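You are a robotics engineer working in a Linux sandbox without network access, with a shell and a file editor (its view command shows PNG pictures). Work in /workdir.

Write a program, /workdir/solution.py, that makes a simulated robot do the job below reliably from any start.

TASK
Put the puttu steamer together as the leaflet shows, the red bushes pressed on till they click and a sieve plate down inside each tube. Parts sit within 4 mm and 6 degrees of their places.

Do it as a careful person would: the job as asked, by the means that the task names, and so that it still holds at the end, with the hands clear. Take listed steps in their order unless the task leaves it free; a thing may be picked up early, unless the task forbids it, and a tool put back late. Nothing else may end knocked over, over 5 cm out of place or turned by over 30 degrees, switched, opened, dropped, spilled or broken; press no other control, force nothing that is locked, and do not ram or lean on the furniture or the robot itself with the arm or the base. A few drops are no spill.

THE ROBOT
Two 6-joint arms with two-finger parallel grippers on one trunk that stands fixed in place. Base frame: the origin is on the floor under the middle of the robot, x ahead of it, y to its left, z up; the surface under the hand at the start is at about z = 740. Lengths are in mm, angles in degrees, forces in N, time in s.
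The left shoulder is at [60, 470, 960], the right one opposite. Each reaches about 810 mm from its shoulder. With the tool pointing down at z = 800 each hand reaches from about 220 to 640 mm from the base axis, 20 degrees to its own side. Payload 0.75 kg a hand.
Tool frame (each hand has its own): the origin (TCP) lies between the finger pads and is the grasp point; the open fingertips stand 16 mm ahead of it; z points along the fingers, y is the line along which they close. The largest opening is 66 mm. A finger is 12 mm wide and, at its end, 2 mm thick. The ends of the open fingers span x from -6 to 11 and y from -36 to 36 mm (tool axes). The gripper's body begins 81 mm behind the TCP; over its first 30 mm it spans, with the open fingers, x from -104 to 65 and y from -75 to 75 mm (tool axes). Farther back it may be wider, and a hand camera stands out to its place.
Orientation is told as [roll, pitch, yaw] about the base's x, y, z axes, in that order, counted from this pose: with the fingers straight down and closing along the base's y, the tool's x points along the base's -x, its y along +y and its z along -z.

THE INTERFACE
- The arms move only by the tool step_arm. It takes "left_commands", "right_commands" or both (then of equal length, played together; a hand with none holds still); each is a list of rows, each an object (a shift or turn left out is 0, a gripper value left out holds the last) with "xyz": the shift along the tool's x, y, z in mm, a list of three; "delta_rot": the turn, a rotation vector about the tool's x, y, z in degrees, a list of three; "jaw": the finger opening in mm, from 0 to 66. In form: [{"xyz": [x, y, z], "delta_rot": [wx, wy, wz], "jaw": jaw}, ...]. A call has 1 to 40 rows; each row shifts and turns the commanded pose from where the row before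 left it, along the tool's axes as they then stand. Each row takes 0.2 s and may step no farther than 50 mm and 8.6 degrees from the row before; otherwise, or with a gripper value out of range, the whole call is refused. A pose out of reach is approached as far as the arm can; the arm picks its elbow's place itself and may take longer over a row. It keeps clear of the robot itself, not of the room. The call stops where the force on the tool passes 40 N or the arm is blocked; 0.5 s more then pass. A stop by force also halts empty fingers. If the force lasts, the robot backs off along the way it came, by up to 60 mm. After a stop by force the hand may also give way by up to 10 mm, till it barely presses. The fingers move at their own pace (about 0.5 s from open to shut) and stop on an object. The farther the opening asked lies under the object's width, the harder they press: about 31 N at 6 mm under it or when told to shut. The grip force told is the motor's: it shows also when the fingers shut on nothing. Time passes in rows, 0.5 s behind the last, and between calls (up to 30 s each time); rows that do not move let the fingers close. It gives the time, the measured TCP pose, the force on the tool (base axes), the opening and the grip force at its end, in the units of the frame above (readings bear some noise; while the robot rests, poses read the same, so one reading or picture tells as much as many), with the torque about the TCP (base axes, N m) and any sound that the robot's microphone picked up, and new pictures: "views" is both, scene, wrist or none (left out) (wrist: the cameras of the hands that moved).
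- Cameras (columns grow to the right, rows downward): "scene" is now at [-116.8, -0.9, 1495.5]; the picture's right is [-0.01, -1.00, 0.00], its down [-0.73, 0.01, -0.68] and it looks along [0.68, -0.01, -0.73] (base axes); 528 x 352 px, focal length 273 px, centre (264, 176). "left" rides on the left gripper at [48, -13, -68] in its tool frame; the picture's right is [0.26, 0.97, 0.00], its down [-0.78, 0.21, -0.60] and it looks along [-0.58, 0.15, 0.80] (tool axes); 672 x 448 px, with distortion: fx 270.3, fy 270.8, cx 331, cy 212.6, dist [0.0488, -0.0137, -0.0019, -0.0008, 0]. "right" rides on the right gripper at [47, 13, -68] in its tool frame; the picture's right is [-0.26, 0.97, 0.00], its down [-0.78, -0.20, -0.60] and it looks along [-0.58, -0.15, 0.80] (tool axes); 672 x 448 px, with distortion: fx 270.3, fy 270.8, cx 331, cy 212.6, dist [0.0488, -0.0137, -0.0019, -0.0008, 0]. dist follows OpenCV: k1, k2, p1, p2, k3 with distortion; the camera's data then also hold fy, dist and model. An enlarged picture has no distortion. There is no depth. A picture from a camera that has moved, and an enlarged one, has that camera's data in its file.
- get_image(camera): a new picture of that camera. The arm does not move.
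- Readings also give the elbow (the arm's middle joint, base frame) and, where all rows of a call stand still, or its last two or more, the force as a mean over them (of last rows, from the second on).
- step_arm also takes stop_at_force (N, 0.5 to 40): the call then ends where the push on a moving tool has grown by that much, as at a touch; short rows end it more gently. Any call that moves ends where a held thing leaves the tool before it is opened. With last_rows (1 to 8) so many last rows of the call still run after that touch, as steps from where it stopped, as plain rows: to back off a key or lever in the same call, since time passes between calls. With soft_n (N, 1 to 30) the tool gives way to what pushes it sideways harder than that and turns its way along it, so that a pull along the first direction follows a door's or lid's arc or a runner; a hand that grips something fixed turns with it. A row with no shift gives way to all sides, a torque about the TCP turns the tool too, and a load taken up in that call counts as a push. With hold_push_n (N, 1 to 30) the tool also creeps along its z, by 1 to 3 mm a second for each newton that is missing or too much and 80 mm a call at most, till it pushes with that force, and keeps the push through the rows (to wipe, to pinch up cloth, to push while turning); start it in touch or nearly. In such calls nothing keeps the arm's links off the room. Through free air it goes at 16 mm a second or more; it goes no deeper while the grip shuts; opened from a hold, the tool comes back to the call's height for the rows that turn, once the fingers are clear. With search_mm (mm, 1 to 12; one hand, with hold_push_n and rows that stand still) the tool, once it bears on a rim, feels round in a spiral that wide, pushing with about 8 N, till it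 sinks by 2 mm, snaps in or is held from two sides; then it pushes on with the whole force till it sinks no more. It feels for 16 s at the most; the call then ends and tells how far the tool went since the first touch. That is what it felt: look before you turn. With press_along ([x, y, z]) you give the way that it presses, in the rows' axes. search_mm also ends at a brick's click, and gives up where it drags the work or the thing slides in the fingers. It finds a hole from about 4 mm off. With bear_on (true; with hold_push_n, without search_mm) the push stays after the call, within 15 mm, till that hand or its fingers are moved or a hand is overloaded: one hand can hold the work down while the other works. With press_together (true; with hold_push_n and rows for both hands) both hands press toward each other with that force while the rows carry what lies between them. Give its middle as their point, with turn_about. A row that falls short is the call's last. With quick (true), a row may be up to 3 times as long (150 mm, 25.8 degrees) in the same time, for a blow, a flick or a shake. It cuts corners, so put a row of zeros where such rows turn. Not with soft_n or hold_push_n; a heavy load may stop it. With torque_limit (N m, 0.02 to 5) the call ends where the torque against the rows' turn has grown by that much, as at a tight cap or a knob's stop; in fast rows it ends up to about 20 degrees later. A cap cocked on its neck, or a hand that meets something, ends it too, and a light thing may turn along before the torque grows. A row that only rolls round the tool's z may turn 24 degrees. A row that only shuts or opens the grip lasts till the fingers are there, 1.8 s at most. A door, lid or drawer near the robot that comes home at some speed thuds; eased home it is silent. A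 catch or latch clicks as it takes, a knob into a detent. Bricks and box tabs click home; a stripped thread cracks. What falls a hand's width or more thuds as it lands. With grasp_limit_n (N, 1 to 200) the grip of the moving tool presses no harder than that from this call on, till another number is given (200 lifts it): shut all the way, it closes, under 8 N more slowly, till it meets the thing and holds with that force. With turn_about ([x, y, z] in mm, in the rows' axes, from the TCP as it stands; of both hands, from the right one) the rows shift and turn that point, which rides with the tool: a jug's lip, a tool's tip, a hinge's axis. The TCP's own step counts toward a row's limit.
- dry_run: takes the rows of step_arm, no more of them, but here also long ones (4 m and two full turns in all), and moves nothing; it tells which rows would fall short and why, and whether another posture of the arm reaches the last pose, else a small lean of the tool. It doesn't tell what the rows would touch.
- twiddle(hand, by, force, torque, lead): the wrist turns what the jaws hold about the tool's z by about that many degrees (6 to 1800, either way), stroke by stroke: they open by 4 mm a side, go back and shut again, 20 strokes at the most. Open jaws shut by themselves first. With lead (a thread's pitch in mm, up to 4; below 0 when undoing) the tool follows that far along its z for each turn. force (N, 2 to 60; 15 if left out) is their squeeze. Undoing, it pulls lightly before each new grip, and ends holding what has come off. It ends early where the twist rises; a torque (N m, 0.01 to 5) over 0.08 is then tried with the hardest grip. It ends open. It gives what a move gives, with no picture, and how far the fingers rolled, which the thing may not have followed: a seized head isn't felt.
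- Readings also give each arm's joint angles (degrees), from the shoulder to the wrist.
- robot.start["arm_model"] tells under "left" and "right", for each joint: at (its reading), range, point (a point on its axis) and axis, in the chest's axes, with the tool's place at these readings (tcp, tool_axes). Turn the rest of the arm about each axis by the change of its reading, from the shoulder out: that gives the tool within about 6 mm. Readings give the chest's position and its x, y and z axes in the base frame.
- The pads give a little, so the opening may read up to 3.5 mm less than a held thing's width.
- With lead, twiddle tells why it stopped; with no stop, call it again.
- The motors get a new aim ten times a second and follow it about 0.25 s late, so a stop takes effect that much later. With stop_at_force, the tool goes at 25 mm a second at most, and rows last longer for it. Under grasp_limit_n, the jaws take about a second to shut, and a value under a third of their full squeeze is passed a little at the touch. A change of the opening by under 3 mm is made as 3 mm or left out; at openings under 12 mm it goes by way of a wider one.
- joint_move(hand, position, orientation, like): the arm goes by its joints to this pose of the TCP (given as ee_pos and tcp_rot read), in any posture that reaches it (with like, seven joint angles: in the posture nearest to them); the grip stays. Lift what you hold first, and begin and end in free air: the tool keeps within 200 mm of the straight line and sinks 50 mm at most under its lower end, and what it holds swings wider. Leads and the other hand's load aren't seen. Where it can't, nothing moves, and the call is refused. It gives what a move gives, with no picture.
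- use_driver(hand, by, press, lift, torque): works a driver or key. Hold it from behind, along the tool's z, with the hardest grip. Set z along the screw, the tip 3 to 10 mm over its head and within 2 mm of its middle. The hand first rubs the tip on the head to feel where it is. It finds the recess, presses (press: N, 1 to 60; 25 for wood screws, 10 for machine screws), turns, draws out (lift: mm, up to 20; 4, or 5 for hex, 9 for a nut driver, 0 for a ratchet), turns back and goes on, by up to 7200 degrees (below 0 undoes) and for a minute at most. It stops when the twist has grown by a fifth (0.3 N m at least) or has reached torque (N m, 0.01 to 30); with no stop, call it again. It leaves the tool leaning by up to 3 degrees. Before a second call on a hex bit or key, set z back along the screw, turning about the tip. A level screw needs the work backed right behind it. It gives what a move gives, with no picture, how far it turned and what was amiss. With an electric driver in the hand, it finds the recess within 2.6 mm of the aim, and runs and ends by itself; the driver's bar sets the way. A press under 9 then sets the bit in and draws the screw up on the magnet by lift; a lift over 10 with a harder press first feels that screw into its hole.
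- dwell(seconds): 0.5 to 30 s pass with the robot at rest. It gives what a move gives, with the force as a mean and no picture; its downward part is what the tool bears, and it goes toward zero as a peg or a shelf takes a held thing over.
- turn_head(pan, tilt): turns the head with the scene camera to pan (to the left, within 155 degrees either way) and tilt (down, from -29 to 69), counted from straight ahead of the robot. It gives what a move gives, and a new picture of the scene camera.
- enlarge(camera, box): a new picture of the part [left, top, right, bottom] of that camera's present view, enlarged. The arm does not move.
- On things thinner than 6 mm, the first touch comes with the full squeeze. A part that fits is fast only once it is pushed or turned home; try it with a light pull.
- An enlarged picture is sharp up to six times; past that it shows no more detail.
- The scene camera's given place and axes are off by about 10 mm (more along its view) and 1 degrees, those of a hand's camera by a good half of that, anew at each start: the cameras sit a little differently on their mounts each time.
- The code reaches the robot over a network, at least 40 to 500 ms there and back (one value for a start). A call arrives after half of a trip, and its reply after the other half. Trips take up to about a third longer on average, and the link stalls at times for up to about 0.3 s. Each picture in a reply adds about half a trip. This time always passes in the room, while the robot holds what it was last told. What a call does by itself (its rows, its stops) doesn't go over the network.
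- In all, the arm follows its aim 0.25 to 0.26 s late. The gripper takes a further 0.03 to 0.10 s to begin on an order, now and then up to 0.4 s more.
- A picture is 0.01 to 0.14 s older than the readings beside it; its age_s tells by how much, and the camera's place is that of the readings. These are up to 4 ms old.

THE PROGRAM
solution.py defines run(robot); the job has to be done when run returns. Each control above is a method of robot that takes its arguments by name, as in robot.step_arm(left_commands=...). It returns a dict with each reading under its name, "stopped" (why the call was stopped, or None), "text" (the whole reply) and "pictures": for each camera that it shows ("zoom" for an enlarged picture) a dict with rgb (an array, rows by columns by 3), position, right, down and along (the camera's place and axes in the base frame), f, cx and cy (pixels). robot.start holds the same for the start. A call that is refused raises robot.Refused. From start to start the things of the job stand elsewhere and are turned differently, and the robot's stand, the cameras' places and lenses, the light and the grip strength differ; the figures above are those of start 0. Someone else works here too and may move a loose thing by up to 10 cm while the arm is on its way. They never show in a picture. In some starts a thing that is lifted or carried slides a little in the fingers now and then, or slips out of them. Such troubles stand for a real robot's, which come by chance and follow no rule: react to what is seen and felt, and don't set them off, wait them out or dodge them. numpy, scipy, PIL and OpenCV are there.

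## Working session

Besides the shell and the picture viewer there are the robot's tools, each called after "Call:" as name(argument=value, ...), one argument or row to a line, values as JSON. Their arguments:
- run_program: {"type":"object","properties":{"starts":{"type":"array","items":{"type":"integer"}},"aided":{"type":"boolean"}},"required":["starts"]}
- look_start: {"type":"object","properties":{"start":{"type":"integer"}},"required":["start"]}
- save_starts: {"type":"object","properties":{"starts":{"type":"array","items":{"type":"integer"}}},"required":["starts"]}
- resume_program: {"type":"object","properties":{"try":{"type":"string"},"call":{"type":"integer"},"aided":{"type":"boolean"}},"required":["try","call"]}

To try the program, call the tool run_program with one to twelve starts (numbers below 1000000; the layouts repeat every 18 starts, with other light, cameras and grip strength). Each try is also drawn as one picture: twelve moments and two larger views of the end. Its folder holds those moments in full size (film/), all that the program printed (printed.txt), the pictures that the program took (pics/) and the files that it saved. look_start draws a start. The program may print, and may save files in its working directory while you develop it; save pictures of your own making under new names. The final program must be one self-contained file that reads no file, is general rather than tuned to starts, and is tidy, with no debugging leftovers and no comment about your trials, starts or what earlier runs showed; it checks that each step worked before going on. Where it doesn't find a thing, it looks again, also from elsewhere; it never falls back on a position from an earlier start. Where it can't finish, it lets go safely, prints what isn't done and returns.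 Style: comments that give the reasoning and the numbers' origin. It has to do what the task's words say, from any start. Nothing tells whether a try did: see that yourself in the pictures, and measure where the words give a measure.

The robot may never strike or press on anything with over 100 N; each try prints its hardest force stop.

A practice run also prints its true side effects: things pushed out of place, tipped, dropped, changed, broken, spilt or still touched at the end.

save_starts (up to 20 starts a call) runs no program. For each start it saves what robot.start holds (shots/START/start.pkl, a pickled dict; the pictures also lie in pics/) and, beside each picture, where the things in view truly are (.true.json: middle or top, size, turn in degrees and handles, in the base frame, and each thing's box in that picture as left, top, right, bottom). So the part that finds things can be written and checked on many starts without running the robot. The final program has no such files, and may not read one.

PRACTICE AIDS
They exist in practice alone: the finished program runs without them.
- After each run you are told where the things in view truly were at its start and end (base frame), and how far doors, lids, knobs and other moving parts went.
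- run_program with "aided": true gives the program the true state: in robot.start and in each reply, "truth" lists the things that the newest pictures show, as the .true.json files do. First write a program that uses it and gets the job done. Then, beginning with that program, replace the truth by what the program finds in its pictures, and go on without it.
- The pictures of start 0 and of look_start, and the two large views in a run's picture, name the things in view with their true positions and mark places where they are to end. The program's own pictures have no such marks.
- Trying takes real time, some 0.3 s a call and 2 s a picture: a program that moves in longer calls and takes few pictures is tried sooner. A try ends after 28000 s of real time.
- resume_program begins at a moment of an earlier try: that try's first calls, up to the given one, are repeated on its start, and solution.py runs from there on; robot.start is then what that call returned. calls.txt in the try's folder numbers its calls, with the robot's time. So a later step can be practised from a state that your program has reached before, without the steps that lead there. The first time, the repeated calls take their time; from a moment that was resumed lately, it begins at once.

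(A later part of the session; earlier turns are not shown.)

```bash
cd /workdir && cat dev/src/10_base.py dev/src/20_shapes.py dev/src/30_view.py
```

```text
"""Puts the puttu steamer together in the leaflet's order: lid, bushes, tubes, sieves, caps.

The parts fit with under 2 mm of play, while the arms' readings are off by degrees. So the
program first calibrates arms and cameras on the parts themselves, by fitting the parts' known
edges to pictures, and keeps refining that fit. Before each fitting it measures the held part
and its seat in the same pictures, lowers the part in closed loop, and then checks the result.

Units are mm, degrees and N. A pose is a 4 x 4 matrix, in the base frame unless told otherwise.
"""
from collections import namedtuple
from contextlib import suppress
from functools import lru_cache
from itertools import product

import cv2
import numpy as np
from scipy.spatial.distance import cdist
from scipy.spatial.transform import Rotation


class Trouble(Exception):
    """A step did not work out; the caller draws back and tries anew."""


class Lost(Trouble):
    """What a step was to build on is not to be seen; the whole table needs a new look."""


# ------------------------------------------------------------------------------------ geometry

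X, Y, Z = np.eye(3)


def turn(vector):
    """Rotation matrix of a rotation vector in degrees."""
    return cv2.Rodrigues(np.radians(vector, dtype=float))[0]


def turn_vector(rotation):
    return Rotation.from_matrix(rotation).as_rotvec(degrees=True)


def pose(position=(0, 0, 0), rotation=None):
    matrix = np.eye(4)
    matrix[:3, 3] = position
    if rotation is not None:
        matrix[:3, :3] = rotation
    return matrix


def inverse(matrix):
    return pose(-matrix[:3, 3] @ matrix[:3, :3], matrix[:3, :3].T)


def raised(matrix, height):
    return pose(height * Z) @ matrix


def carry(matrix, points):
    """Points that are given in a pose's own frame, told in its parent's."""
    return points @ matrix[:3, :3].T + matrix[:3, 3]


def lean_of(matrix):
    """Angle between a pose's z axis and the vertical."""
    return np.degrees(np.arccos(np.clip(matrix[2, 2], -1, 1)))


def lies(place):
    """Whether a part at that place is on its side."""
    return lean_of(place) > 45


def bearing(vector):
    return np.degrees(np.arctan2(vector[1], vector[0]))


def wrap(angle):
    return (angle + 180) % 360 - 180


def unit(vectors):
    return vectors / (np.linalg.norm(vectors, axis=-1, keepdims=True) + 1e-12)


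# ----------------------------------------------------------------------------------- the robot

TABLE = 740.0
DECK_FRONT, DECK_TOP = 175.0, 833.0  # the plate that the arms stand on
SIDES = ("left", "right")
SHOULDERS = {"left": np.array([60.0, 470, 960]), "right": np.array([60.0, -470, 960])}
FINGERS_DOWN = np.diag([-1.0, 1, -1])
# From arm_model, with all joints at zero: each joint's axis, the link behind it and its range.
# The model's third joint is fixed and left out here.
AXES = (-Z, Y, Y, -Z, Y, -Z)
LINKS = (0 * Z, 59.5 * X + 300 * Z, 300 * Z, 0 * Z, 0 * Z, 199.75 * Z)
# The ranges are drawn in: off the stops, off the folded elbow that brings the hand to the shoulder,
# and off the stretched elbow and the straight wrist, where the joints move much for little way.
RANGES = np.array([(-164, 164), (-95, 66), (30, 147), (-150, 150), (14, 116), (-164, 164)])
STRETCH = 10  # how far they may be passed where nothing else reaches
OPEN = 66.0


def tool_at(position, yaw, tilt, lean=0.0):
    """Tool pose with the fingers tilted from straight down toward the bearing yaw."""
    return pose(position, turn(yaw * Z) @ turn(-tilt * Y) @ turn(lean * X) @ FINGERS_DOWN)


def angles_of(tool):
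    """Yaw, tilt and lean, as tool_at takes them."""
    return Rotation.from_matrix(tool[:3, :3] @ FINGERS_DOWN).as_euler("ZYX", True) * (1, -1, 1)


def read_tool(side, joints):
    """The tool pose that the robot reads at these joint readings."""
    matrix = pose(SHOULDERS[side])
    for axis, link, angle in zip(AXES, LINKS, joints):
        matrix = matrix @ pose(rotation=turn(angle * axis)) @ pose(link)
    return matrix


def read_joints(side, tool):
    """Inverse of read_tool, elbow up. Out of reach it gives the stretched arm."""
    wrist = carry(tool, -LINKS[5]) - SHOULDERS[side]
    upper, fore, span = np.linalg.norm([LINKS[1], LINKS[2], wrist], axis=1)
    cosines = np.array([upper**2 - fore**2, fore**2 - upper**2]) + span**2
    inner, outer = np.degrees(np.arccos(np.clip(cosines / (2 * span) / (upper, fore), -1, 1)))
    slope = bearing([wrist[2], np.hypot(*wrist[:2])])
    waist = -bearing(wrist)
    shoulder = slope - inner - bearing(LINKS[1][::-2])
    hand = (turn(-waist * Z) @ turn((slope + outer) * Y)).T @ tool[:3, :3]
    return np.array([waist, shoulder, slope + outer - shoulder, -bearing(hand[:, 2]),
                     lean_of(hand), -bearing(hand[2] * (-1, 1, 1))])


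def leeway(joints):
    """How far each joint is from the nearer end of its range. The shoulder's degrees count
    threefold: far parts need it so near its stop that it has little to spare."""
    return (np.ptp(RANGES, axis=1) / 2 - np.abs(joints - RANGES.mean(1))) * (1, 3, 1, 1, 1, 1)


def hand_balls(jaw):
    """Balls (x, y, z, radius) that fill the hand, in the tool frame. The sizes are those of the
    robot's description, and of the hand's outline in pictures from the side."""
    balls = []
    for z, radius in ((14.5, 1.5), (10, 2), (4, 3), (-4, 4.6), (-15, 6.6), (-30, 9.5),
                      (-48, 10.5), (-66, 10.5)):
        half = min(26, 4.5 + 0.44 * (16 - z)) - radius  # the fingers flare toward their roots
        balls += [(3.5 + x * half, y * (jaw / 2 + radius), z, radius)
                  for x, y in product((-1, -0.33, 0.33, 1), (-1, 1))]
    balls += [(x, y, -87, 14) for x, y in product((-16, 2, 20), range(-63, 64, 21))]  # rail
    balls += [(53, y, -81, 14) for y in (-15, 15)]  # hand camera
    balls += [(x, y, z, 18) for (x, z), y in product(((-89, -108), (-68, -117), (-45, -118)),
                                                     (-9, 9))]  # block across from the camera
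    balls += [(-10, 0, -113, 25), (0, 0, -150, 38), (0, 0, -180, 36), (0, 0, -205, 36)]  # wrist
    return np.array(balls)


def arm_balls(side, joints, tool, hand):
    """The hand's balls at that tool pose, and those of forearm and upper arm."""
    shoulder = SHOULDERS[side]
    elbow = shoulder + turn(-joints[0] * Z) @ turn(joints[1] * Y) @ LINKS[1]
    links = np.vstack([np.linspace(carry(tool, -LINKS[5]), elbow, 11),
                       np.linspace(elbow, shoulder, 8)])
    radii = np.r_[hand[:, 3], np.full(10, 33), np.full(9, 48)]
    return np.c_[np.vstack([carry(tool, hand[:, :3]), links]), radii]


# ----------------------------------------------------------------------------------- the parts
# Each part is told in its own frame: the origin in the middle of its foot, z up. The sizes were
# measured on close pictures. Only edges are listed that show in any light; the bare steel sides
# mirror the table and hardly show.

BRIGHT, WARM = 0, 1  # what changes across an edge: the brightness, or red against green and blue
# A circle; fall is the way (outward, upward) in which the cue falls across it. Some show only on
# the side that is NEAR the camera, or FAR from it.
NEAR, FAR = 1, -1
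Ring = namedtuple("Ring", "radius height cue fall side at", defaults=[0, (0, 0)])
# The two outlines of a cone from (radius, height) low to high; fall is +1 outward, -1 inward.
Flank = namedtuple("Flank", "low high cue fall")
Line = namedtuple("Line", "start end cue fall")


class Shape(namedtuple("Shape", "name patches skins bulk yaws toppled rest",
                       defaults=[(), (), (0,), (), None])):
    """patches: groups of edges that are sought as one. skins: (at, profile) of the surfaces of
    revolution that hide things. bulk: (at, inner radius, outer radius, from height, to height)
    to keep off. yaws: the turns that look different. Some parts may land on their side when they
    slip; toppled: the patches that show then, as the light meets them otherwise; rest: their pose
    then, from the table under their middle."""

    __eq__, __hash__ = object.__eq__, object.__hash__


MIDDLE = (0, 0)
NOZZLES = [tuple(46.9 * turn(angle * Z)[:2, 0]) for angle in (90, 210, 330)]

POT = Shape(
    "pot",
    [[Ring(83.3, 79.5, BRIGHT, (1, 0)), Ring(80.1, 79.5, BRIGHT, (-1, 0))]],
    [(MIDDLE, [(0, 0), (72, 0), (86, 14), (91, 35), (83, 79), (80.4, 79)])],
    [(MIDDLE, 0, 91, 0, 60), (MIDDLE, 80, 87, 60, 80)])
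LID = Shape(
    "lid",
    [[Ring(85, 10.4, BRIGHT, (1, 0))],
     [Ring(8.5, 12, BRIGHT, (0, 1)), Ring(10.8, 40, BRIGHT, (-1, 0), FAR),
      Flank((8.5, 12), (10.8, 40), BRIGHT, -1)]]
    + [[Ring(12.15, 27, BRIGHT, (-1, 0), at=at)] for at in NOZZLES],
    [(MIDDLE, [(84.5, 6), (84.5, 10.2), (8.2, 11.5), (10.5, 40), (0, 40)])]
    + [(at, [(14.5, 10.4), (14.5, 26), (0, 26)]) for at in NOZZLES],
    [(MIDDLE, 0, 85, 0, 12), (MIDDLE, 0, 11, 10, 44)] + [(at, 0, 15, 10, 27) for at in NOZZLES],
    range(0, 120, 4))
BUSH = Shape(
    "bush",
    [[Ring(24.2, 2.5, WARM, (1, 0)), Ring(24.3, 13.3, WARM, (1, 0), FAR),
      Ring(23.6, 13.2, BRIGHT, (1, 0), NEAR), Ring(14.9, 2.2, WARM, (-1, 0)),
      Ring(15.4, 14, BRIGHT, (-1, 0)), Flank((24.4, 1.5), (24.4, 12.8), WARM, 1)]],
    [(MIDDLE, [(15.6, 1.5), (24.1, 1.5), (24.1, 12.8), (22.2, 14.5), (16.8, 14.5), (15.6, 13.5),
               (15.6, 1.5)])],
    [(MIDDLE, 15, 24.5, 0, 15)],
    toppled=[[Ring(23.4, 0.6, WARM, (1, -1), NEAR), Ring(23.4, 14.4, WARM, (1, 1), FAR),
              Ring(15.1, 1.5, WARM, (-1, 0)), Flank((24.4, 2), (24.4, 13), WARM, 1)]],
    rest=pose((-7.5, 0, 24.4), turn(90 * Y)))
TUBE = Shape(
    "tube",
    [[Ring(25.9, 124.3, BRIGHT, (-1, 0)), Ring(28.3, 124.3, BRIGHT, (1, 0))],
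     [Ring(29, 55.4, BRIGHT, (0, 1), NEAR), Ring(27.9, 94.9, BRIGHT, (0, -1), NEAR),
      Flank((29, 55.4), (29, 94.8), BRIGHT, -1)],
     [Ring(19.6, 18, BRIGHT, (-1, 0))]],
    [(MIDDLE, [(27.5, 0), (27.5, 124), (26.4, 124), (26.4, 0)])],
    [(MIDDLE, 26, 28, 0, 125), (MIDDLE, 0, 29, 0, 95)],
    toppled=[[Ring(29, 55.4, BRIGHT, (0, 1), NEAR), Ring(28.5, 94.9, BRIGHT, (0, -1), NEAR),
              Ring(28, 0, BRIGHT, (0, -1), NEAR), Ring(28, 0, WARM, (0, 1), NEAR),
              Ring(25.9, 124.3, BRIGHT, (-1, 0)), Ring(28, 125, BRIGHT, (0, 1), NEAR),
              Flank((28, 0), (28, 55), BRIGHT, 1), Flank((28, 95), (28, 125), BRIGHT, 1),
              Flank((28, 0), (28, 55), WARM, -1), Flank((29, 55), (29, 95), WARM, -1)]],
    rest=pose((-62, 0, 28.5), turn(90 * Y)))
SIEVE = Shape(
    "sieve",
    [[Ring(24.4, 2, WARM, (-1, 0))], [Ring(5.1, 113.4, BRIGHT, (1, 0), FAR)]],
    [(MIDDLE, [(23.7, 1.8), (2, 1.8), (2, 101), (5.6, 101), (5.6, 113), (0, 113)])],
    [(MIDDLE, 0, 24.2, 0, 2), (MIDDLE, 0, 6.5, 0, 114)],
    toppled=[[Flank((2.05, 2), (2.05, 101), WARM, -1), Ring(6, 113.6, WARM, (0, -1), NEAR),
              Flank((5.9, 101), (5.9, 113), WARM, -1), Flank((5.8, 101), (5.8, 113), BRIGHT, 1),
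              Ring(24.3, 0, WARM, (0, 1), NEAR), Ring(24.3, 0, BRIGHT, (0, -1), NEAR),
              Ring(24.3, 2, WARM, (0, -1), NEAR), Ring(24.3, 2, BRIGHT, (0, 1), NEAR)]],
    rest=pose((-56, 0, 23.9), turn(99 * Y)))
CAP = Shape(
    "cap",
    [[Ring(27.1, 19.5, BRIGHT, (1, 0)), Ring(7.9, 22.5, BRIGHT, (0, 1)),
      Ring(9.9, 36.3, BRIGHT, (-1, 0), FAR), Flank((7.9, 22.5), (9.9, 36.3), BRIGHT, -1)]],
    [(MIDDLE, [(31.5, 0), (31.5, 10), (26.8, 19.3), (7.6, 22.3), (9.6, 36.3), (0, 36.3)])],
    [(MIDDLE, 0, 32, 0, 21), (MIDDLE, 0, 10, 20, 40)])
# The leaflet's board, which leans back; its frame stands under the middle of its lower edge.
BOARD_WIDTH, BOARD_TOP, BOARD_DEPTH = 420.0, 135 * X + 265 * Z, 193.0
LEAFLET = Shape(
    "leaflet",
    [[Line(-BOARD_WIDTH / 2 * Y, BOARD_WIDTH / 2 * Y, BRIGHT, -X)]
     + [Line(side * BOARD_WIDTH / 2, side * BOARD_WIDTH / 2 + 0.4 * BOARD_TOP, BRIGHT, side)
        for side in (-Y, Y)]],
    yaws=range(-40, 41, 2))
# The parts and their numbers, as the leaflet shows them.
KIT = ((POT, 1), (LID, 1), (BUSH, 3), (TUBE, 3), (CAP, 3), (SIEVE, 3))


def size_of(shape):
    """A part's radius and height."""
    return np.max([(outer, top) for _, _, outer, _, top in shape.bulk], 0)


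def axis_of(shape, place):
    """Points from the foot to the top of a part at that place."""
    return carry(place, np.linspace(0 * Z, size_of(shape)[1] * Z, 7))


def fingertips(jaw):
    """The outline of the fingers' ends as their own camera sees it, in the tool frame: front, tip
    and back, triangulated at several openings. The second figure counts from the pad outward."""
    lines = (((8.05, 1.76, 16), (12.3, 10.07, -4), -X), ((8, 0.2, 16), (-0.5, 0.05, 15.65), -Z),
             ((-2, 0.17, 14), (-9.1, 2.12, -6), X))
    return Shape("fingertips", [
        [Line(*(np.array([start, end]) + jaw / 2 * Y) * (1, way, 1), BRIGHT, fall)
         for start, end, fall in lines] for way in (-1, 1)])


def edge_points(edge, eye, scale):
    """Points along an edge as seen from eye, some 4 px apart (scale is in px per mm), with their
    tangents and the way that the cue falls."""
    if isinstance(edge, Ring):
        angles = np.linspace(0, 2 * np.pi, int(np.clip(1.5 * edge.radius * scale, 24, 80)), False)
        out = np.outer(np.cos(angles), X) + np.outer(np.sin(angles), Y)
        out = out[edge.side * (out[:, :2] @ (eye[:2] - edge.at) - edge.radius) >= 0]
        return np.c_[edge.radius * out + (*edge.at, edge.height),
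                     np.outer(out[:, 0], Y) - np.outer(out[:, 1], X),
                     edge.fall[0] * out + edge.fall[1] * Z]
    if isinstance(edge, Line):
        run = edge.end - edge.start
        count = int(np.clip(np.linalg.norm(run) * scale / 4, 3, 30))
        points = edge.start + np.outer(np.linspace(0.1, 0.9, count), run)
        return np.c_[points, np.tile(np.r_[unit(run), edge.fall], (count, 1))]
    (r0, h0), (r1, h1) = edge.low, edge.high
    cosine = (r0 + (r1 - r0) / (h1 - h0) * (eye[2] - h0)) / np.hypot(*eye[:2])
    lines = [np.empty((0, 9))]
    for way in (-1, 1) if abs(cosine) < 0.9 else ():
        out = turn((bearing(eye) + way * np.degrees(np.arccos(cosine))) * Z)[:, 0]
        line = Line(r0 * out + h0 * Z, r1 * out + h1 * Z, edge.cue, edge.fall * out)
        lines.append(edge_points(line, eye, scale))
    return np.vstack(lines)


def behind_skins(shape, points, eye):
    """Which points the shape hides from eye; all in the shape's frame."""
    hidden = np.zeros(len(points), bool)
    length = np.linalg.norm(eye - points, axis=1, keepdims=True)
    ray = (eye - points) / length
    for at, profile in shape.skins:
        # Each piece of the profile is a cone; a flat one is given a tiny rise.
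        start = points - (*at, 0)
        (r0, h0), (r1, h1) = np.transpose(profile[:-1]), np.transpose(profile[1:])
        h1 = h1 + 0.01 * (h0 == h1)
        slope = (r1 - r0) / (h1 - h0)
        radius, growth = r0 + slope * (start[:, 2:] - h0), slope * ray[:, 2:]
        a = (ray[:, :2] ** 2).sum(1, keepdims=True) - growth**2
        b = (start[:, :2] * ray[:, :2]).sum(1, keepdims=True) - radius * growth
        c = (start[:, :2] ** 2).sum(1, keepdims=True) - radius**2
        with np.errstate(all="ignore"):
            for way in (-1, 1):
                along = (way * np.sqrt(b * b - a * c) - b) / a
                height = start[:, 2:] + along * ray[:, 2:]
                hidden |= ((along > 0.7) & (along < length)
                           & ((height - h0) * (height - h1) < 0)).any(1)
    return hidden


def behind_balls(balls, points, eye):
    """Which points the balls hide from eye."""
    length = np.linalg.norm(points - eye, axis=1, keepdims=True)
    centres = balls[:, :3] - eye
    along = ((points - eye) / length) @ centres.T
    nearest = np.clip(along, 0, length)
    return ((centres**2).sum(1) + nearest * (nearest - 2 * along) < balls[:, 3] ** 2).any(1)


# ------------------------------------------------------------------------------------ pictures

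def camera_pose(picture):
    left, _, right = np.linalg.svd(np.transpose([picture[k] for k in ("right", "down", "along")]))
    return pose(picture["position"], left @ right)


class View:
    """A picture with its lens, and the state of the arms when it was taken."""

    BINS = 16  # the directions of edges that are told apart
    # Steps of the two cues per px that count as a sure edge.
    FULL_STEP = (0.06, 0.025)

    def __init__(self, picture, camera, joints, jaws):
        self.camera, self.joints, self.jaws = camera, joints, jaws
        self.focal = np.array([picture["f"], picture.get("fy", picture["f"])])
        self.centre = np.array([picture["cx"], picture["cy"]]) - 0.5  # counted from pixel middles
        self.distortion = picture.get("dist")
        self.size = np.array(picture["rgb"].shape[1::-1])
        # Logarithms make both cues blind to exposure and colour cast; the 14 tames dark grain.
        smooth = cv2.GaussianBlur(picture["rgb"].astype(np.float32), (0, 0), 0.8)
        red, green, blue = np.log(smooth + 14).transpose(2, 0, 1)
        cues = np.dstack([(red + green + blue) / 3, red - (green + blue) / 2])
        self.cues = cues / np.float32(self.FULL_STEP)

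    def project(self, points):
        """Pixels of points that are given in the camera's frame."""
        flat = points[..., :2] / np.maximum(points[..., 2:], 1)
        if self.distortion is not None:
            k1, k2, p1, p2, _ = self.distortion
            square = np.minimum((flat**2).sum(-1, keepdims=True), 2.6)  # beyond lies no picture
            flat = (flat * (1 + k1 * square + k2 * square**2 + 2 * flat @ [[p2], [p1]])
                    + square * (p2, p1))
        return flat * self.focal + self.centre

    def inside(self, pixels):
        return ((pixels > 3) & (pixels < self.size - 4)).all(-1)

    @lru_cache(maxsize=2)
    def gradient(self, cue):
        return [cv2.Sobel(self.cues[..., cue], cv2.CV_32F, *order, scale=1 / 8)
                for order in ((1, 0), (0, 1))]

    @lru_cache(maxsize=4 * BINS)  # both cues of two views
    def edge_map(self, cue, direction):
        """For each pixel, how surely (0 to 255) within 2 px of it the cue rises that way."""
        dx, dy = self.gradient(cue)
        cos, sin = turn(direction * 360 / self.BINS * Z)[:2, 0].tolist()
        rise = dx * cos + dy * sin - 1.5 * np.abs(dy * cos - dx * sin)
        spread = cv2.dilate((np.clip(rise, 0, 1) * 255).astype(np.uint8), np.ones((3, 3)))
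        return cv2.blur(spread, (3, 3))

    def edge_maps(self, edges):
        """The map that each of the edge points is to be sought in."""
        directions = np.round(bearing(edges.normal.T) * self.BINS / 360).astype(int) % self.BINS
        return [self.edge_map(*key) for key in zip(edges.cue.tolist(), directions.tolist())]

    def shift_scores(self, edges, reach):
        """For each shift of the edges by up to reach px, how many of their points meet an edge."""
        size = 2 * reach + 1
        scores = np.zeros((size, size), np.float32)
        corners = np.round(edges.pixel).astype(int) - reach
        for edge_map, (u, v) in zip(self.edge_maps(edges), corners):
            window = edge_map[max(v, 0):v + size, max(u, 0):u + size]
            scores[max(-v, 0):, max(-u, 0):][:window.shape[0], :window.shape[1]] += window
        return scores / 255

    def nearest_edges(self, edges, reach):
        """How far along its normal each point's true edge lies, in px, and how sure that is."""
        steps = np.arange(-reach - 1, reach + 2)
        across = edges.normal[:, ::-1] * (1, -1)
        profile = 0
        for aside in (-1.5, 0, 1.5):
            at = ((edges.pixel + aside * across)[:, None]
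                  + steps[:, None] * edges.normal[:, None]).astype(np.float32)
            profile += cv2.remap(self.cues, at, None, cv2.INTER_LINEAR,
                                 borderMode=cv2.BORDER_REPLICATE) / 3
        rows = np.arange(len(edges))
        profile = profile[rows, :, edges.cue]
        # Back from the logarithm, which would draw each edge toward its dark side.
        light = np.exp(profile * self.FULL_STEP[BRIGHT])
        light /= light.mean(1, keepdims=True) * self.FULL_STEP[BRIGHT]
        profile = np.where(edges.cue[:, None] == BRIGHT, light, profile)
        rise = (profile[:, 2:] - profile[:, :-2]) / 2
        peaks = np.where((rise[:, 1:-1] >= rise[:, :-2]) & (rise[:, 1:-1] > rise[:, 2:]),
                         np.maximum(rise[:, 1:-1], 0), 0)
        best = (peaks * np.exp(-2 * (steps[2:-2] / reach) ** 2)).argmax(1)
        # A parabola through the peak and its neighbours gives the fraction of a pixel.
        before, peak, after = (rise[rows, best + k] for k in range(3))
        bend = np.minimum(before - 2 * peak + after, -1e-6)
        offset = steps[2:-2][best] + (before - after) / 2 / bend
        sure = np.clip(1.5 * peaks[rows, best] - 0.25, 0, 1)
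        return np.where(sure > 0, offset, 0), sure


class Edges:
    """The edge points of a shape at a place, as a camera at eye would show them."""

    def __init__(self, shape, place, view, eye):
        if shape is BUSH and (eye[:3, 3] - place[:3, 3]) @ place[:3, 2] < 7.5:
            place = place @ pose(15 * Z, turn(180 * Y))  # on its edge it may show its other face
        to_camera = inverse(eye) @ place
        seen_from = inverse(to_camera)[:3, 3]
        scale = view.focal[0] / np.linalg.norm(seen_from - 40 * Z)
        patches = shape.toppled if shape.toppled and lies(place) else shape.patches
        rows = [(edge_points(edge, seen_from, scale), edge.cue, number)
                for number, patch in enumerate(patches) for edge in patch]
        points, tangents, falls = np.split(np.vstack([row[0] for row in rows]), 3, axis=1)
        self.cue, self.patch = np.repeat([row[1:] for row in rows],
                                         [len(row[0]) for row in rows], axis=0).T
        self.point = carry(place, points)
        self.pixel = view.project(carry(to_camera, points))
        # slope[i] holds how point i's pixel changes with its place in the base frame.
        nudged = [view.project(carry(inverse(eye), self.point + 0.1 * axis)) for axis in (X, Y, Z)]
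        self.slope = (np.stack(nudged, axis=2) - self.pixel[..., None]) / 0.1
        along, fall = (np.einsum("nij,nj->ni", self.slope, vectors @ place[:3, :3].T)
                       for vectors in (tangents, falls))
        normal = unit(along[:, ::-1] * (1, -1))
        self.normal = normal * -np.sign((normal * fall).sum(1, keepdims=True))  # the cue rises
        self.ahead = carry(to_camera, points)[:, 2] > 20

    def __len__(self):
        return len(self.point)

    def only(self, which):
        some = object.__new__(Edges)
        some.__dict__ = {name: values[which] for name, values in vars(self).items()}
        return some

    def twist_slope(self):
        """How each pixel changes with a small shift and a small turn about the base's origin."""
        return np.concatenate([self.slope, np.cross(self.point[:, None], self.slope)], axis=2)
```

```bash
cd /workdir && cat dev/src/40_scene.py dev/src/50_plan.py
```

```text
# -------------------------------------------------------------------- what is where, and how surely

class Frame:
    """A pose relative to a parent frame, perhaps through a joint, that is known only roughly.
    Its six errors (three shifts, three turns, in its own axes) are part of the scene's state."""

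    round = False  # whether a turn about its z changes nothing

    def __init__(self, scene, parent, local, spread, joint=None):
        self.parent, self.local, self.joint = parent, local, joint
        self.errors = slice(6 * len(scene.frames), 6 * len(scene.frames) + 6)
        scene.frames.append(self)
        scene.covariance = np.pad(scene.covariance, (0, 6))
        scene.loosen(self, spread)

    def chain(self, joints=None):
        """The frames from the base to this one, each with its pose."""
        chain = self.parent.chain(joints) if self.parent else []
        above = chain[-1][1] if chain else np.eye(4)
        if self.joint:
            side, number = self.joint
            above = above @ pose(rotation=turn(joints[side][number] * AXES[number]))
        return chain + [(self, above @ self.local)]

    def pose(self, joints=None):
        return self.chain(joints)[-1][1]

    def twists(self, joints, size):
        """How each error of the scene shifts this frame and turns it about the base's origin."""
        twists = np.zeros((6, size))
        for frame, place in self.chain(joints):
            twists[:, frame.errors] = twist_of(place)
        return twists


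def twist_of(place):
    """Turns small shifts and turns in a pose's own axes into such about the base's origin."""
    axes = place[:3, :3]
    return np.block([[axes, np.radians(np.cross(place[:3, 3], axes.T).T)],
                     [np.zeros((3, 3)), np.radians(axes)]])


class Thing(Frame):
    """A part or the leaflet. Its parent is None on the table, a hand's grip, or what it sits on."""

    def __init__(self, scene, shape, place, spread):
        self.shape, self.squash = shape, np.eye(4)
        self.round = shape.name not in ("pot", "lid", "leaflet")
        super().__init__(scene, None, place, spread)
        self.seat, self.clicked, self.home = None, False, False
        scene.things.append(self)


def on_table(shift, yaw):
    """The spread of something that stands flat."""
    return shift, shift, 0.2, 0.1, 0.1, yaw


class Sight(namedtuple("Sight", "due found")):
    """How many of a thing's edge points should have shown in some views, and how many did."""

    @property
    def share(self):
        return self.found / max(self.due, 15)

    @property
    def gone(self):
        """No more edges are found than a picture has there by chance."""
        return self.due >= 20 and self.share < 0.3


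class Scene:
    """One joint estimate of the things' places and of the errors of the arms and cameras: a
    Kalman filter whose measurements are the things' edges in pictures."""

    # What one picture can tell about a thing at best, as the shapes are no more exact than that.
    SHAPE_SPREAD = np.array([0.2, 0.2, 0.3, 0.25, 0.25, 0.25])
    # The readings' errors as the robot's description gives them, laid on the frame before each
    # joint: some mm at the base and the fingers, degrees in the joints and most in the wrist.
    ARM_SPREADS = ((4, 4, 4, 0.1, 0.1, 1.5), (0, 0, 0, 0, 1.5, 0), (0.5, 0.5, 0.5, 0, 1.5, 0),
                   (0.5, 0.5, 0.5, 0, 0, 4), (0, 0, 0, 0, 3, 0), (0, 0, 0, 0, 0, 4),
                   (0.5, 0.5, 1, 0, 0, 0))

    def __init__(self, head, mounts):
        self.frames, self.things, self.covariance = [], [], np.zeros((0, 0))
        self.wanted, self.known_table = KIT, None
        self.errors_of_sight = []  # (shape, place) of parts that were not there on a closer look
        self.cameras = {"scene": Frame(self, None, head, (6, 6, 10, 1, 1, 1))}
        self.tools, self.grips = {}, {}
        for side in SIDES:
            frame = Frame(self, None, pose(SHOULDERS[side]), self.ARM_SPREADS[0])
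            for number, link in enumerate(LINKS):
                frame = Frame(self, frame, pose(link), self.ARM_SPREADS[number + 1], (side, number))
            self.tools[side] = frame
            self.cameras[side] = Frame(self, frame, mounts[side], (4, 4, 7, 0.6, 0.6, 0.6))
            self.grips[side] = Frame(self, frame, np.eye(4), np.zeros(6))

    def loosen(self, frame, spread):
        """The frame may have moved by about so much."""
        if isinstance(frame, Thing) and frame.parent is None and lies(frame.local):
            spread = np.take(spread, (2, 1, 0, 5, 4, 3))  # its x has taken the place of its z
        self.covariance[frame.errors, frame.errors] += np.diag(
            np.square(spread) * (1, 1, 1, 1, 1, not frame.round))

    def put(self, frame, parent, local, spread):
        """The frame is known anew, whatever was known of it before."""
        frame.parent, frame.local = parent, local
        self.covariance[frame.errors] = self.covariance[:, frame.errors] = 0
        self.loosen(frame, spread)

    def correct(self, errors):
        for frame in self.frames:
            error = errors[frame.errors]
            frame.local = frame.local @ pose(error[:3], turn(error[3:]))

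    def of(self, shape):
        return [thing for thing in self.things if thing.shape is shape]

    def loose(self):
        return [thing for thing in self.on(None) if thing.shape is not LEAFLET]

    def seated(self):
        return [thing for thing in self.things if isinstance(thing.parent, Thing)]

    def on(self, thing):
        return [other for other in self.things if other.parent is thing]

    def forget(self, thing):
        """The thing is not where it was believed to be, and so neither is what sat on it."""
        self.things.remove(thing)
        for other in self.on(thing):
            self.forget(other)

    def mistrust(self, shape, place):
        """How much to take off a part's share: near places where the pictures have misled, and
        for a bush on its edge, as a flat one has the same outline from some sides."""
        return 0.15 * (shape is BUSH and lies(place)) + sum(
            0.12 * np.exp(-np.linalg.norm((at - place)[:3, 3]) / 120)
            for other, at in self.errors_of_sight if other is shape and lies(at) == lies(place))

    def missing(self):
        """The shapes of which some part is not known to be anywhere."""
        return [shape for shape, count in self.wanted if len(self.of(shape)) < count]

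    def robot_balls(self, side, joints, jaw):
        return arm_balls(side, joints[side], self.tools[side].pose(joints), hand_balls(jaw))

    def hidden(self, joints, jaws, eye, points):
        """Which points lie behind the things, the arms or the deck."""
        with np.errstate(all="ignore"):
            share = (DECK_FRONT + 2 - points[:, 0]) / (eye[0] - points[:, 0])
            hidden = (share > 0) & (share < 1) & (
                points[:, 2] + share * (eye[2] - points[:, 2]) < DECK_TOP + 2)
        for side in SIDES:
            balls = self.robot_balls(side, joints, jaws[side])
            balls[:, 3] = 1.1 * balls[:, 3] + 1  # to close the gaps between them
            outside = np.linalg.norm(balls[:, :3] - eye, axis=1) > balls[:, 3] + 4
            hidden |= behind_balls(balls[outside], points, eye)
        for thing in self.things:
            if thing.shape.skins:
                place = thing.pose(joints)
                radius, top = size_of(thing.shape)
                bound = np.r_[carry(place, top / 2 * Z), np.hypot(radius, top / 2)]
                near = ~hidden & behind_balls(bound[None], points, eye)
                hidden[near] = behind_skins(thing.shape, carry(inverse(place), points[near]),
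                                            carry(inverse(place), eye))
        return hidden

    def sights(self, views, fingers):
        """For each thing in each view: its visible edges, and how the errors move it there."""
        sights, size = [], len(self.covariance)
        for view in views:
            camera = self.cameras[view.camera]
            eye = camera.pose(view.joints)
            shown = []
            for thing in self.things:
                edges = Edges(thing.shape, thing.pose(view.joints) @ thing.squash, view, eye)
                if thing.shape is SIEVE and isinstance(thing.parent, Thing):
                    edges = edges.only(edges.cue == BRIGHT)  # its plate shows only on the table
                shown.append((thing, edges.only(edges.ahead & view.inside(edges.pixel))))
            hidden = self.hidden(view.joints, view.jaws, eye[:3, 3],
                                 np.vstack([edges.point for _, edges in shown]))
            masks = np.split(~hidden, np.cumsum([len(edges) for _, edges in shown]))
            shown = [(thing, edges.only(mask)) for (thing, edges), mask in zip(shown, masks)]
            if fingers and view.camera in SIDES:
                tool = self.tools[view.camera]
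                edges = Edges(fingertips(view.jaws[view.camera]), tool.pose(view.joints), view, eye)
                shown.append((tool, edges.only(view.inside(edges.pixel))))
            camera_twists = camera.twists(view.joints, size)
            sights += [(view, frame, edges, frame.twists(view.joints, size) - camera_twists)
                       for frame, edges in shown if len(edges) >= 10]
        return sights

    def match(self, views, fingers):
        """Brings the estimate within a pixel or two of the views, from as far off as its spread
        allows. Each patch is sought over its whole range; the patches are then taken one by one,
        each narrowing the range of the rest. Several are tried as the first."""
        slopes, maps, noises = [], [], []
        for view, _, edges, twists in self.sights(views, fingers):
            for number in np.unique(edges.patch):
                patch = edges.only(edges.patch == number)
                if len(patch) >= 10:
                    slope = patch.twist_slope().mean(0) @ twists
                    spread = np.sqrt(np.diag(slope @ self.covariance @ slope.T).max())
                    found = view.shift_scores(patch, int(min(3.5 * spread + 3, 90)))
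                    slopes.append(slope)
                    # About a third of a patch's points meet some edge by chance.
                    maps.append((found - 0.35 * len(patch)) * min(1, 50 / len(patch)))
                    # An arc or a line tells little along itself.
                    noises.append(np.linalg.inv(patch.normal.T @ patch.normal / len(patch)
                                                + 0.002 * np.eye(2)))
        if not maps:
            return
        gain = self.covariance @ np.vstack(slopes).T
        spreads = np.vstack(slopes) @ gain
        order = list(np.argsort([-scores.max() for scores in maps]))
        tries = [take_in_turn([first] + [n for n in order if n != first], maps, noises, spreads)
                 for first in order[:5]]
        self.correct(gain @ max(tries, key=lambda one: one[0])[1])

    def fit(self, views, search=True, fingers=False, since=None):
        """Takes the views into the estimate. Gives a Sight for each thing. With since, a state
        from snapshot, all that was learned after it is replaced by these views."""
        places, covariance = since or self.snapshot()
        if search:
            self.match(views, fingers)
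        size = len(covariance)
        for reach in (5, 4, 3, 2, 2):  # px, narrowing as the estimate settles
            weight, pull, counts = np.zeros((size, size)), np.zeros(size), {}
            for view, frame, edges, twists in self.sights(views, fingers):
                offset, sure = view.nearest_edges(edges, reach)
                counts[frame] = counts.get(frame, 0) + np.array(
                    [len(edges), (sure * (np.abs(offset) < 1)).sum()])
                slope = np.einsum("ni,nij->nj", edges.normal, edges.twist_slope())
                # Edges are good to half a pixel; those that lie far off belong to something else.
                weighted = slope.T * sure / (1 + (3 * offset / reach) ** 2) ** 2 / 0.5**2
                slack = twist_of(frame.pose(view.joints)) * self.SHAPE_SPREAD
                weighted = np.linalg.solve(np.eye(6) + weighted @ slope @ slack @ slack.T, weighted)
                weight += twists.T @ (weighted @ slope) @ twists
                pull += twists.T @ (weighted @ offset)
            # One step of an iterated Kalman filter, which counts from the estimate at the start.
            moves = np.array([inverse(old) @ frame.local
                              for old, frame in zip(places, self.frames)])
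            moved = np.c_[moves[:, :3, 3], turn_vector(moves[:, :3, :3])].ravel()
            after = np.linalg.solve(np.eye(size) + covariance @ weight, covariance)
            self.correct(after @ (pull + weight @ moved) - moved)
        self.covariance = (after + after.T) / 2
        return {thing: Sight(*counts.get(thing, (0, 0))) for thing in self.things}

    def snapshot(self):
        return [frame.local for frame in self.frames], self.covariance.copy()

    def restore(self, snapshot):
        places, covariance = snapshot
        self.covariance = covariance.copy()
        for frame, place in zip(self.frames, places):
            frame.local = place

    def fit_doubting(self, views, doubts):
        """As fit. But each doubt (frame, spread, thing) says that this frame may have jumped by so
        much; that is taken as true if clearly more of that thing's edges are then found."""
        start = self.snapshot()
        best, state = self.fit(views), self.snapshot()
        for frame, spread, thing in doubts:
            if best[thing].share < 0.7:
                self.restore(start)
                self.loosen(frame, spread)
                sights = self.fit(views)
                if sights[thing].share > 0.4 and sights[thing].found > 1.3 * best[thing].found + 5:
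                    debug("jumped", thing.shape.name, best[thing], sights[thing])
                    best, state = sights, self.snapshot()
        self.restore(state)
        return best

    def scan(self, view, shape, box, step, yaws=(0,), height=TABLE, rest=np.eye(4)):
        """Slides a shape over a box (x from, x to, y from, y to) of the table. Gives the best
        places as (share of its edges found, pose), the best first."""
        eye = self.cameras[view.camera].pose(view.joints)
        to_camera, found = inverse(eye), []
        # Over a block of 12 x 12 steps the same edges show, and run the same way.
        offsets = np.array(list(product(np.arange(-5.5, 6) * step, repeat=2))) @ [X, Y]
        blocks = [np.arange(low + 6 * step, high + 6 * step, 12 * step)
                  for low, high in (box[:2], box[2:])]
        for x, y, yaw in product(*blocks, yaws):
            place = pose((x, y, height), turn(yaw * Z)) @ rest
            edges = Edges(shape, place, view, eye)
            edges = edges.only(~behind_skins(shape, carry(inverse(place), edges.point),
                                             carry(inverse(place), eye[:3, 3])))
            if not (edges.ahead.all() and view.inside(edges.pixel).any()):
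                continue
            pixels = view.project(carry(to_camera, edges.point)[:, None] + offsets @ eye[:3, :3])
            pixels = np.clip(pixels + 0.5, 0, view.size - 1).astype(int)
            shares = np.mean([edge_map[at[:, 1], at[:, 0]]
                              for edge_map, at in zip(view.edge_maps(edges), pixels)], axis=0) / 255
            found.append((shares.max(), pose(offsets[shares.argmax()]) @ place))
        return sorted(found, key=lambda one: -one[0])


def take_in_turn(order, maps, noises, spreads):
    """Gives each patch in turn its likeliest shift, given those before it. Returns the total
    evidence, and weights w such that spreads @ w are the shifts that all patches then have."""
    total, taken, shifts = 0, [], []
    expected, left = np.zeros(len(spreads)), spreads.copy()
    noise = np.zeros_like(spreads)
    for number in order:
        rows = [2 * number, 2 * number + 1]
        noise[np.ix_(rows, rows)] = noises[number]
        spread = left[np.ix_(rows, rows)] + noises[number]
        (a, b), (_, c) = sharpness = np.linalg.inv(spread)
        steps = np.arange(len(maps[number])) - len(maps[number]) // 2
        du, dv = steps - expected[rows[0]], steps[:, None] - expected[rows[1]]
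        evidence = maps[number] - (a * du**2 + 2 * b * du * dv + c * dv**2) / 2
        v, u = np.unravel_index(evidence.argmax(), evidence.shape)
        # The wider the range, the likelier a match by chance.
        worth = evidence[v, u] - np.log(np.linalg.det(spread) / np.linalg.det(noises[number])) / 2
        if worth > 0:
            gain = left[:, rows] @ sharpness
            expected += gain @ (steps[[u, v]] - expected[rows])
            left -= gain @ left[rows]
            total, taken, shifts = total + worth, taken + rows, shifts + list(steps[[u, v]])
    weights = np.zeros(len(spreads))
    weights[taken] = np.linalg.solve((spreads + noise)[np.ix_(taken, taken)], shifts)
    return total, weights


# ------------------------------------------------------------------------------- keeping clear

class Obstacles:
    """All that one arm has to keep off, as upright hollow cylinders, boxes and balls."""

    def __init__(self, scene, joints, jaws, side, without=()):
        # (pose, inner radius, outer radius, from height, to height): the arms' bases.
        rings = [(pose((x, y, 0)), 0, 70, DECK_TOP, 990) for x, y, _ in SHOULDERS.values()]
        # (pose, low corner, high corner): the deck, the table, the trunk and the wall to the right.
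        # While a part is missing, it may stand anywhere on the table.
        floor = TABLE + max([size_of(shape)[1] for shape in scene.missing()], default=0)
        boxes = [(np.eye(4), (-400, -650, DECK_TOP - 60), (DECK_FRONT, 650, DECK_TOP)),
                 (np.eye(4), (0, -2000, 0), (2000, 2000, floor)),
                 (np.eye(4), (-400, -280, 0), (20, 280, 2000)),
                 (np.eye(4), (0, -2000, 0), (2000, -650, 2000))]
        for thing in scene.things:
            if thing in without:
                continue
            place = thing.pose(joints)
            rings += [(place @ pose((*at, 0)), *sizes) for at, *sizes in thing.shape.bulk]
            if thing.shape is LEAFLET:
                board = place @ pose(rotation=turn(bearing(BOARD_TOP[::-2]) * Y))
                half, length = BOARD_WIDTH / 2 + 5, np.linalg.norm(BOARD_TOP)
                x, _, z = BOARD_TOP / 2  # its prop stands behind and under its middle
                boxes += [(board, (-5, -half, 0), (60, half, length + 5)),
                          (place, (x, -half, 0), (BOARD_DEPTH, half, z))]
        self.ring_frames, self.box_frames = (np.array([inverse(one[0]) for one in group])
                                             for group in (rings, boxes))
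        inner, outer, low, high = np.transpose([ring[1:] for ring in rings])
        inner = np.where(inner > 0, inner, -outer)
        self.ring_low, self.ring_high = np.c_[inner, low][:, None], np.c_[outer, high][:, None]
        self.box_low, self.box_high = (np.array([box[n] for box in boxes])[:, None] for n in (1, 2))
        self.loose_top = max([floor] + [TABLE + size_of(thing.shape)[1] for thing in scene.loose()])
        self.count = len(boxes) + len(rings) + 1
        other = other_side(side)
        self.other_arm = scene.robot_balls(other, joints, jaws[other])

    def gaps(self, balls):
        """The gap between the balls and each obstacle: the deck's first, the other arm's last."""
        in_rings, in_boxes = (
            balls[:, :3] @ frames[:, :3, :3].transpose(0, 2, 1) + frames[:, None, :3, 3]
            for frames in (self.ring_frames, self.box_frames))
        in_rings = np.dstack([np.hypot(in_rings[..., 0], in_rings[..., 1]), in_rings[..., 2]])
        gaps = []
        for points, low, high in ((in_boxes, self.box_low, self.box_high),
                                  (in_rings, self.ring_low, self.ring_high)):
            beyond = np.maximum(low - points, points - high)
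            distance = np.linalg.norm(np.maximum(beyond, 0), axis=2) + np.minimum(beyond.max(2), 0)
            gaps.append((distance - balls[:, 3]).min(1))
        between = cdist(balls[:, :3], self.other_arm[:, :3]) - balls[:, 3:] - self.other_arm[:, 3]
        return np.r_[gaps[0], gaps[1], between.min() - 20]  # the robot wants room between its arms


def other_side(side):
    return SIDES[side == "left"]


def outline_balls(shape):
    """Small balls on the outside of a part, in its own frame."""
    return np.array([(*(at + outer * turn(angle * Z)[:2, 0]), height, 1)
                     for at, _, outer, low, high in shape.bulk
                     for angle in np.linspace(0, 360, int(6 + outer / 3), False)
                     for height in np.linspace(low, high, int(2 + (high - low) / 50))])


class Planner:
    """Finds the ways of one arm, with the given opening and load, among the obstacles."""

    def __init__(self, arm, obstacles, jaw, load=None):
        self.arm, self.obstacles = arm, obstacles
        self.hand = hand_balls(jaw) if load is None else np.vstack([hand_balls(jaw), load])

    def gaps(self, tool, slack=0):
        """The gaps at a tool pose, or None if the joints would pass their ranges plus slack."""
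        joints = self.arm.joints_for(tool)
        if leeway(joints).min() < -slack:
            return None
        side = self.arm.side
        gaps = self.obstacles.gaps(arm_balls(side, joints, tool, self.hand)[:-8])  # to the elbow
        if gaps[0] < 60:
            # The robot itself keeps up to 10 mm off its deck, and goes by its readings for that.
            as_read = arm_balls(side, joints, read_tool(side, joints), self.hand)[:-8]
            gaps[0] = min(gaps[0], self.obstacles.gaps(as_read)[0] - 10)
        return gaps

    def gaps_over(self, tool, heights):
        """The least gaps at these heights over a tool pose, or None if one is out of range."""
        gaps = []
        for height in heights:
            gaps.append(self.gaps(raised(tool, height), STRETCH))
            if gaps[-1] is None:
                return None
        return np.min(gaps, axis=0)

    def margins(self, margin):
        """That margin to all but the deck, to which the gap has one already."""
        return np.r_[8, np.full(self.obstacles.count - 1, margin)]

    def clear(self, tool, margin, slack=0):
        gaps = self.gaps(tool, slack)
        return gaps is not None and (gaps >= margin).all()

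    def polar(self, tool):
        """Reach, bearing, height and the tool's angles, about the shoulder. Straight lines in
        these terms are the arm's natural arcs, and keep a held part upright."""
        offset = tool[:3, 3] - SHOULDERS[self.arm.side]
        yaw, tilt, lean = angles_of(tool)
        return np.array([np.hypot(*offset[:2]), bearing(offset), tool[2, 3],
                         wrap(yaw - bearing(offset)), tilt, lean])

    def leg(self, start, end):
        """Tool poses from start to end, both polar, at most 28 mm and 7 degrees apart."""
        reach, swing, rise, yaw, tilt, lean = end - start
        length = np.linalg.norm([reach, np.radians(swing) * max(start[0], end[0]), rise])
        count = int(max(length / 28, np.linalg.norm([swing + yaw, tilt, lean]) / 7)) + 1
        shoulder = SHOULDERS[self.arm.side] * (1, 1, 0)
        return [tool_at(shoulder + turn(swing * Z) @ (reach, 0, height), swing + yaw, tilt, lean)
                for reach, swing, height, yaw, tilt, lean in np.linspace(start, end, count + 1)[1:]]

    def way(self, start, goal, margin):
        """Tool poses from start to goal that keep margin, or as much as the ends have; or None."""
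        ends = [self.gaps(start, slack=np.inf), self.gaps(goal, STRETCH)]
        if ends[1] is None:
            return None
        margins = np.minimum(margin, np.min(ends, axis=0) - 1)
        first, last = self.polar(start), self.polar(goal)
        # Loose parts may have been moved unseen, so a way that passes over them all is best.
        hang = np.max([self.hand[:, 3] - self.hand[:, :3] @ end[2, :3] for end in (start, goal)])
        for stops in self.detours(first, last, self.obstacles.loose_top + hang + 25):
            stops = [first, *stops, last]
            tools = [tool for a, b in zip(stops, stops[1:]) for tool in self.leg(a, b)]
            # Every fourth pose first: most ways that fail, fail over a stretch.
            if all(self.clear(tool, margins, STRETCH)
                   for n in (2, 0, 1, 3) for tool in tools[n::4]):
                # Where the wrist is nearly straight, a short step may swing its joints right round.
                steps = np.diff([self.arm.joints_for(tool) for tool in tools], axis=0)
                if (np.abs(steps) < 60).all():
                    return tools
        return None

    @staticmethod
    def detours(first, last, cruise):
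        """The stops of one way after another, the best first: straight if that is high enough,
        then up and across, drawn in where the arm is far out, and at last by random stops."""
        low = min(first[2], last[2])
        if low > cruise or np.abs(first - last)[:2].max() < 3:
            yield []
        heights = sorted(np.arange(low + 15, 1230, 30), key=lambda z: (z < cruise, abs(z - cruise)))
        for height, nearer in product(heights, (0, 50, 120)):
            yield [np.r_[end[0] - nearer * (end[0] > 400), end[1], max(end[2], height), end[3:]]
                   for end in (first, last)]
        yield []
        random = np.random.default_rng(0)
        for _ in range(300):
            yield [first + share * (last - first) + random.normal((-20, 0, 70, 0, 0, 0),
                                                                  (70, 12, 60, 15, 0, 0))
                   for share in np.sort(random.uniform(-0.2, 1.2, 2)).clip(0, 1)]
```

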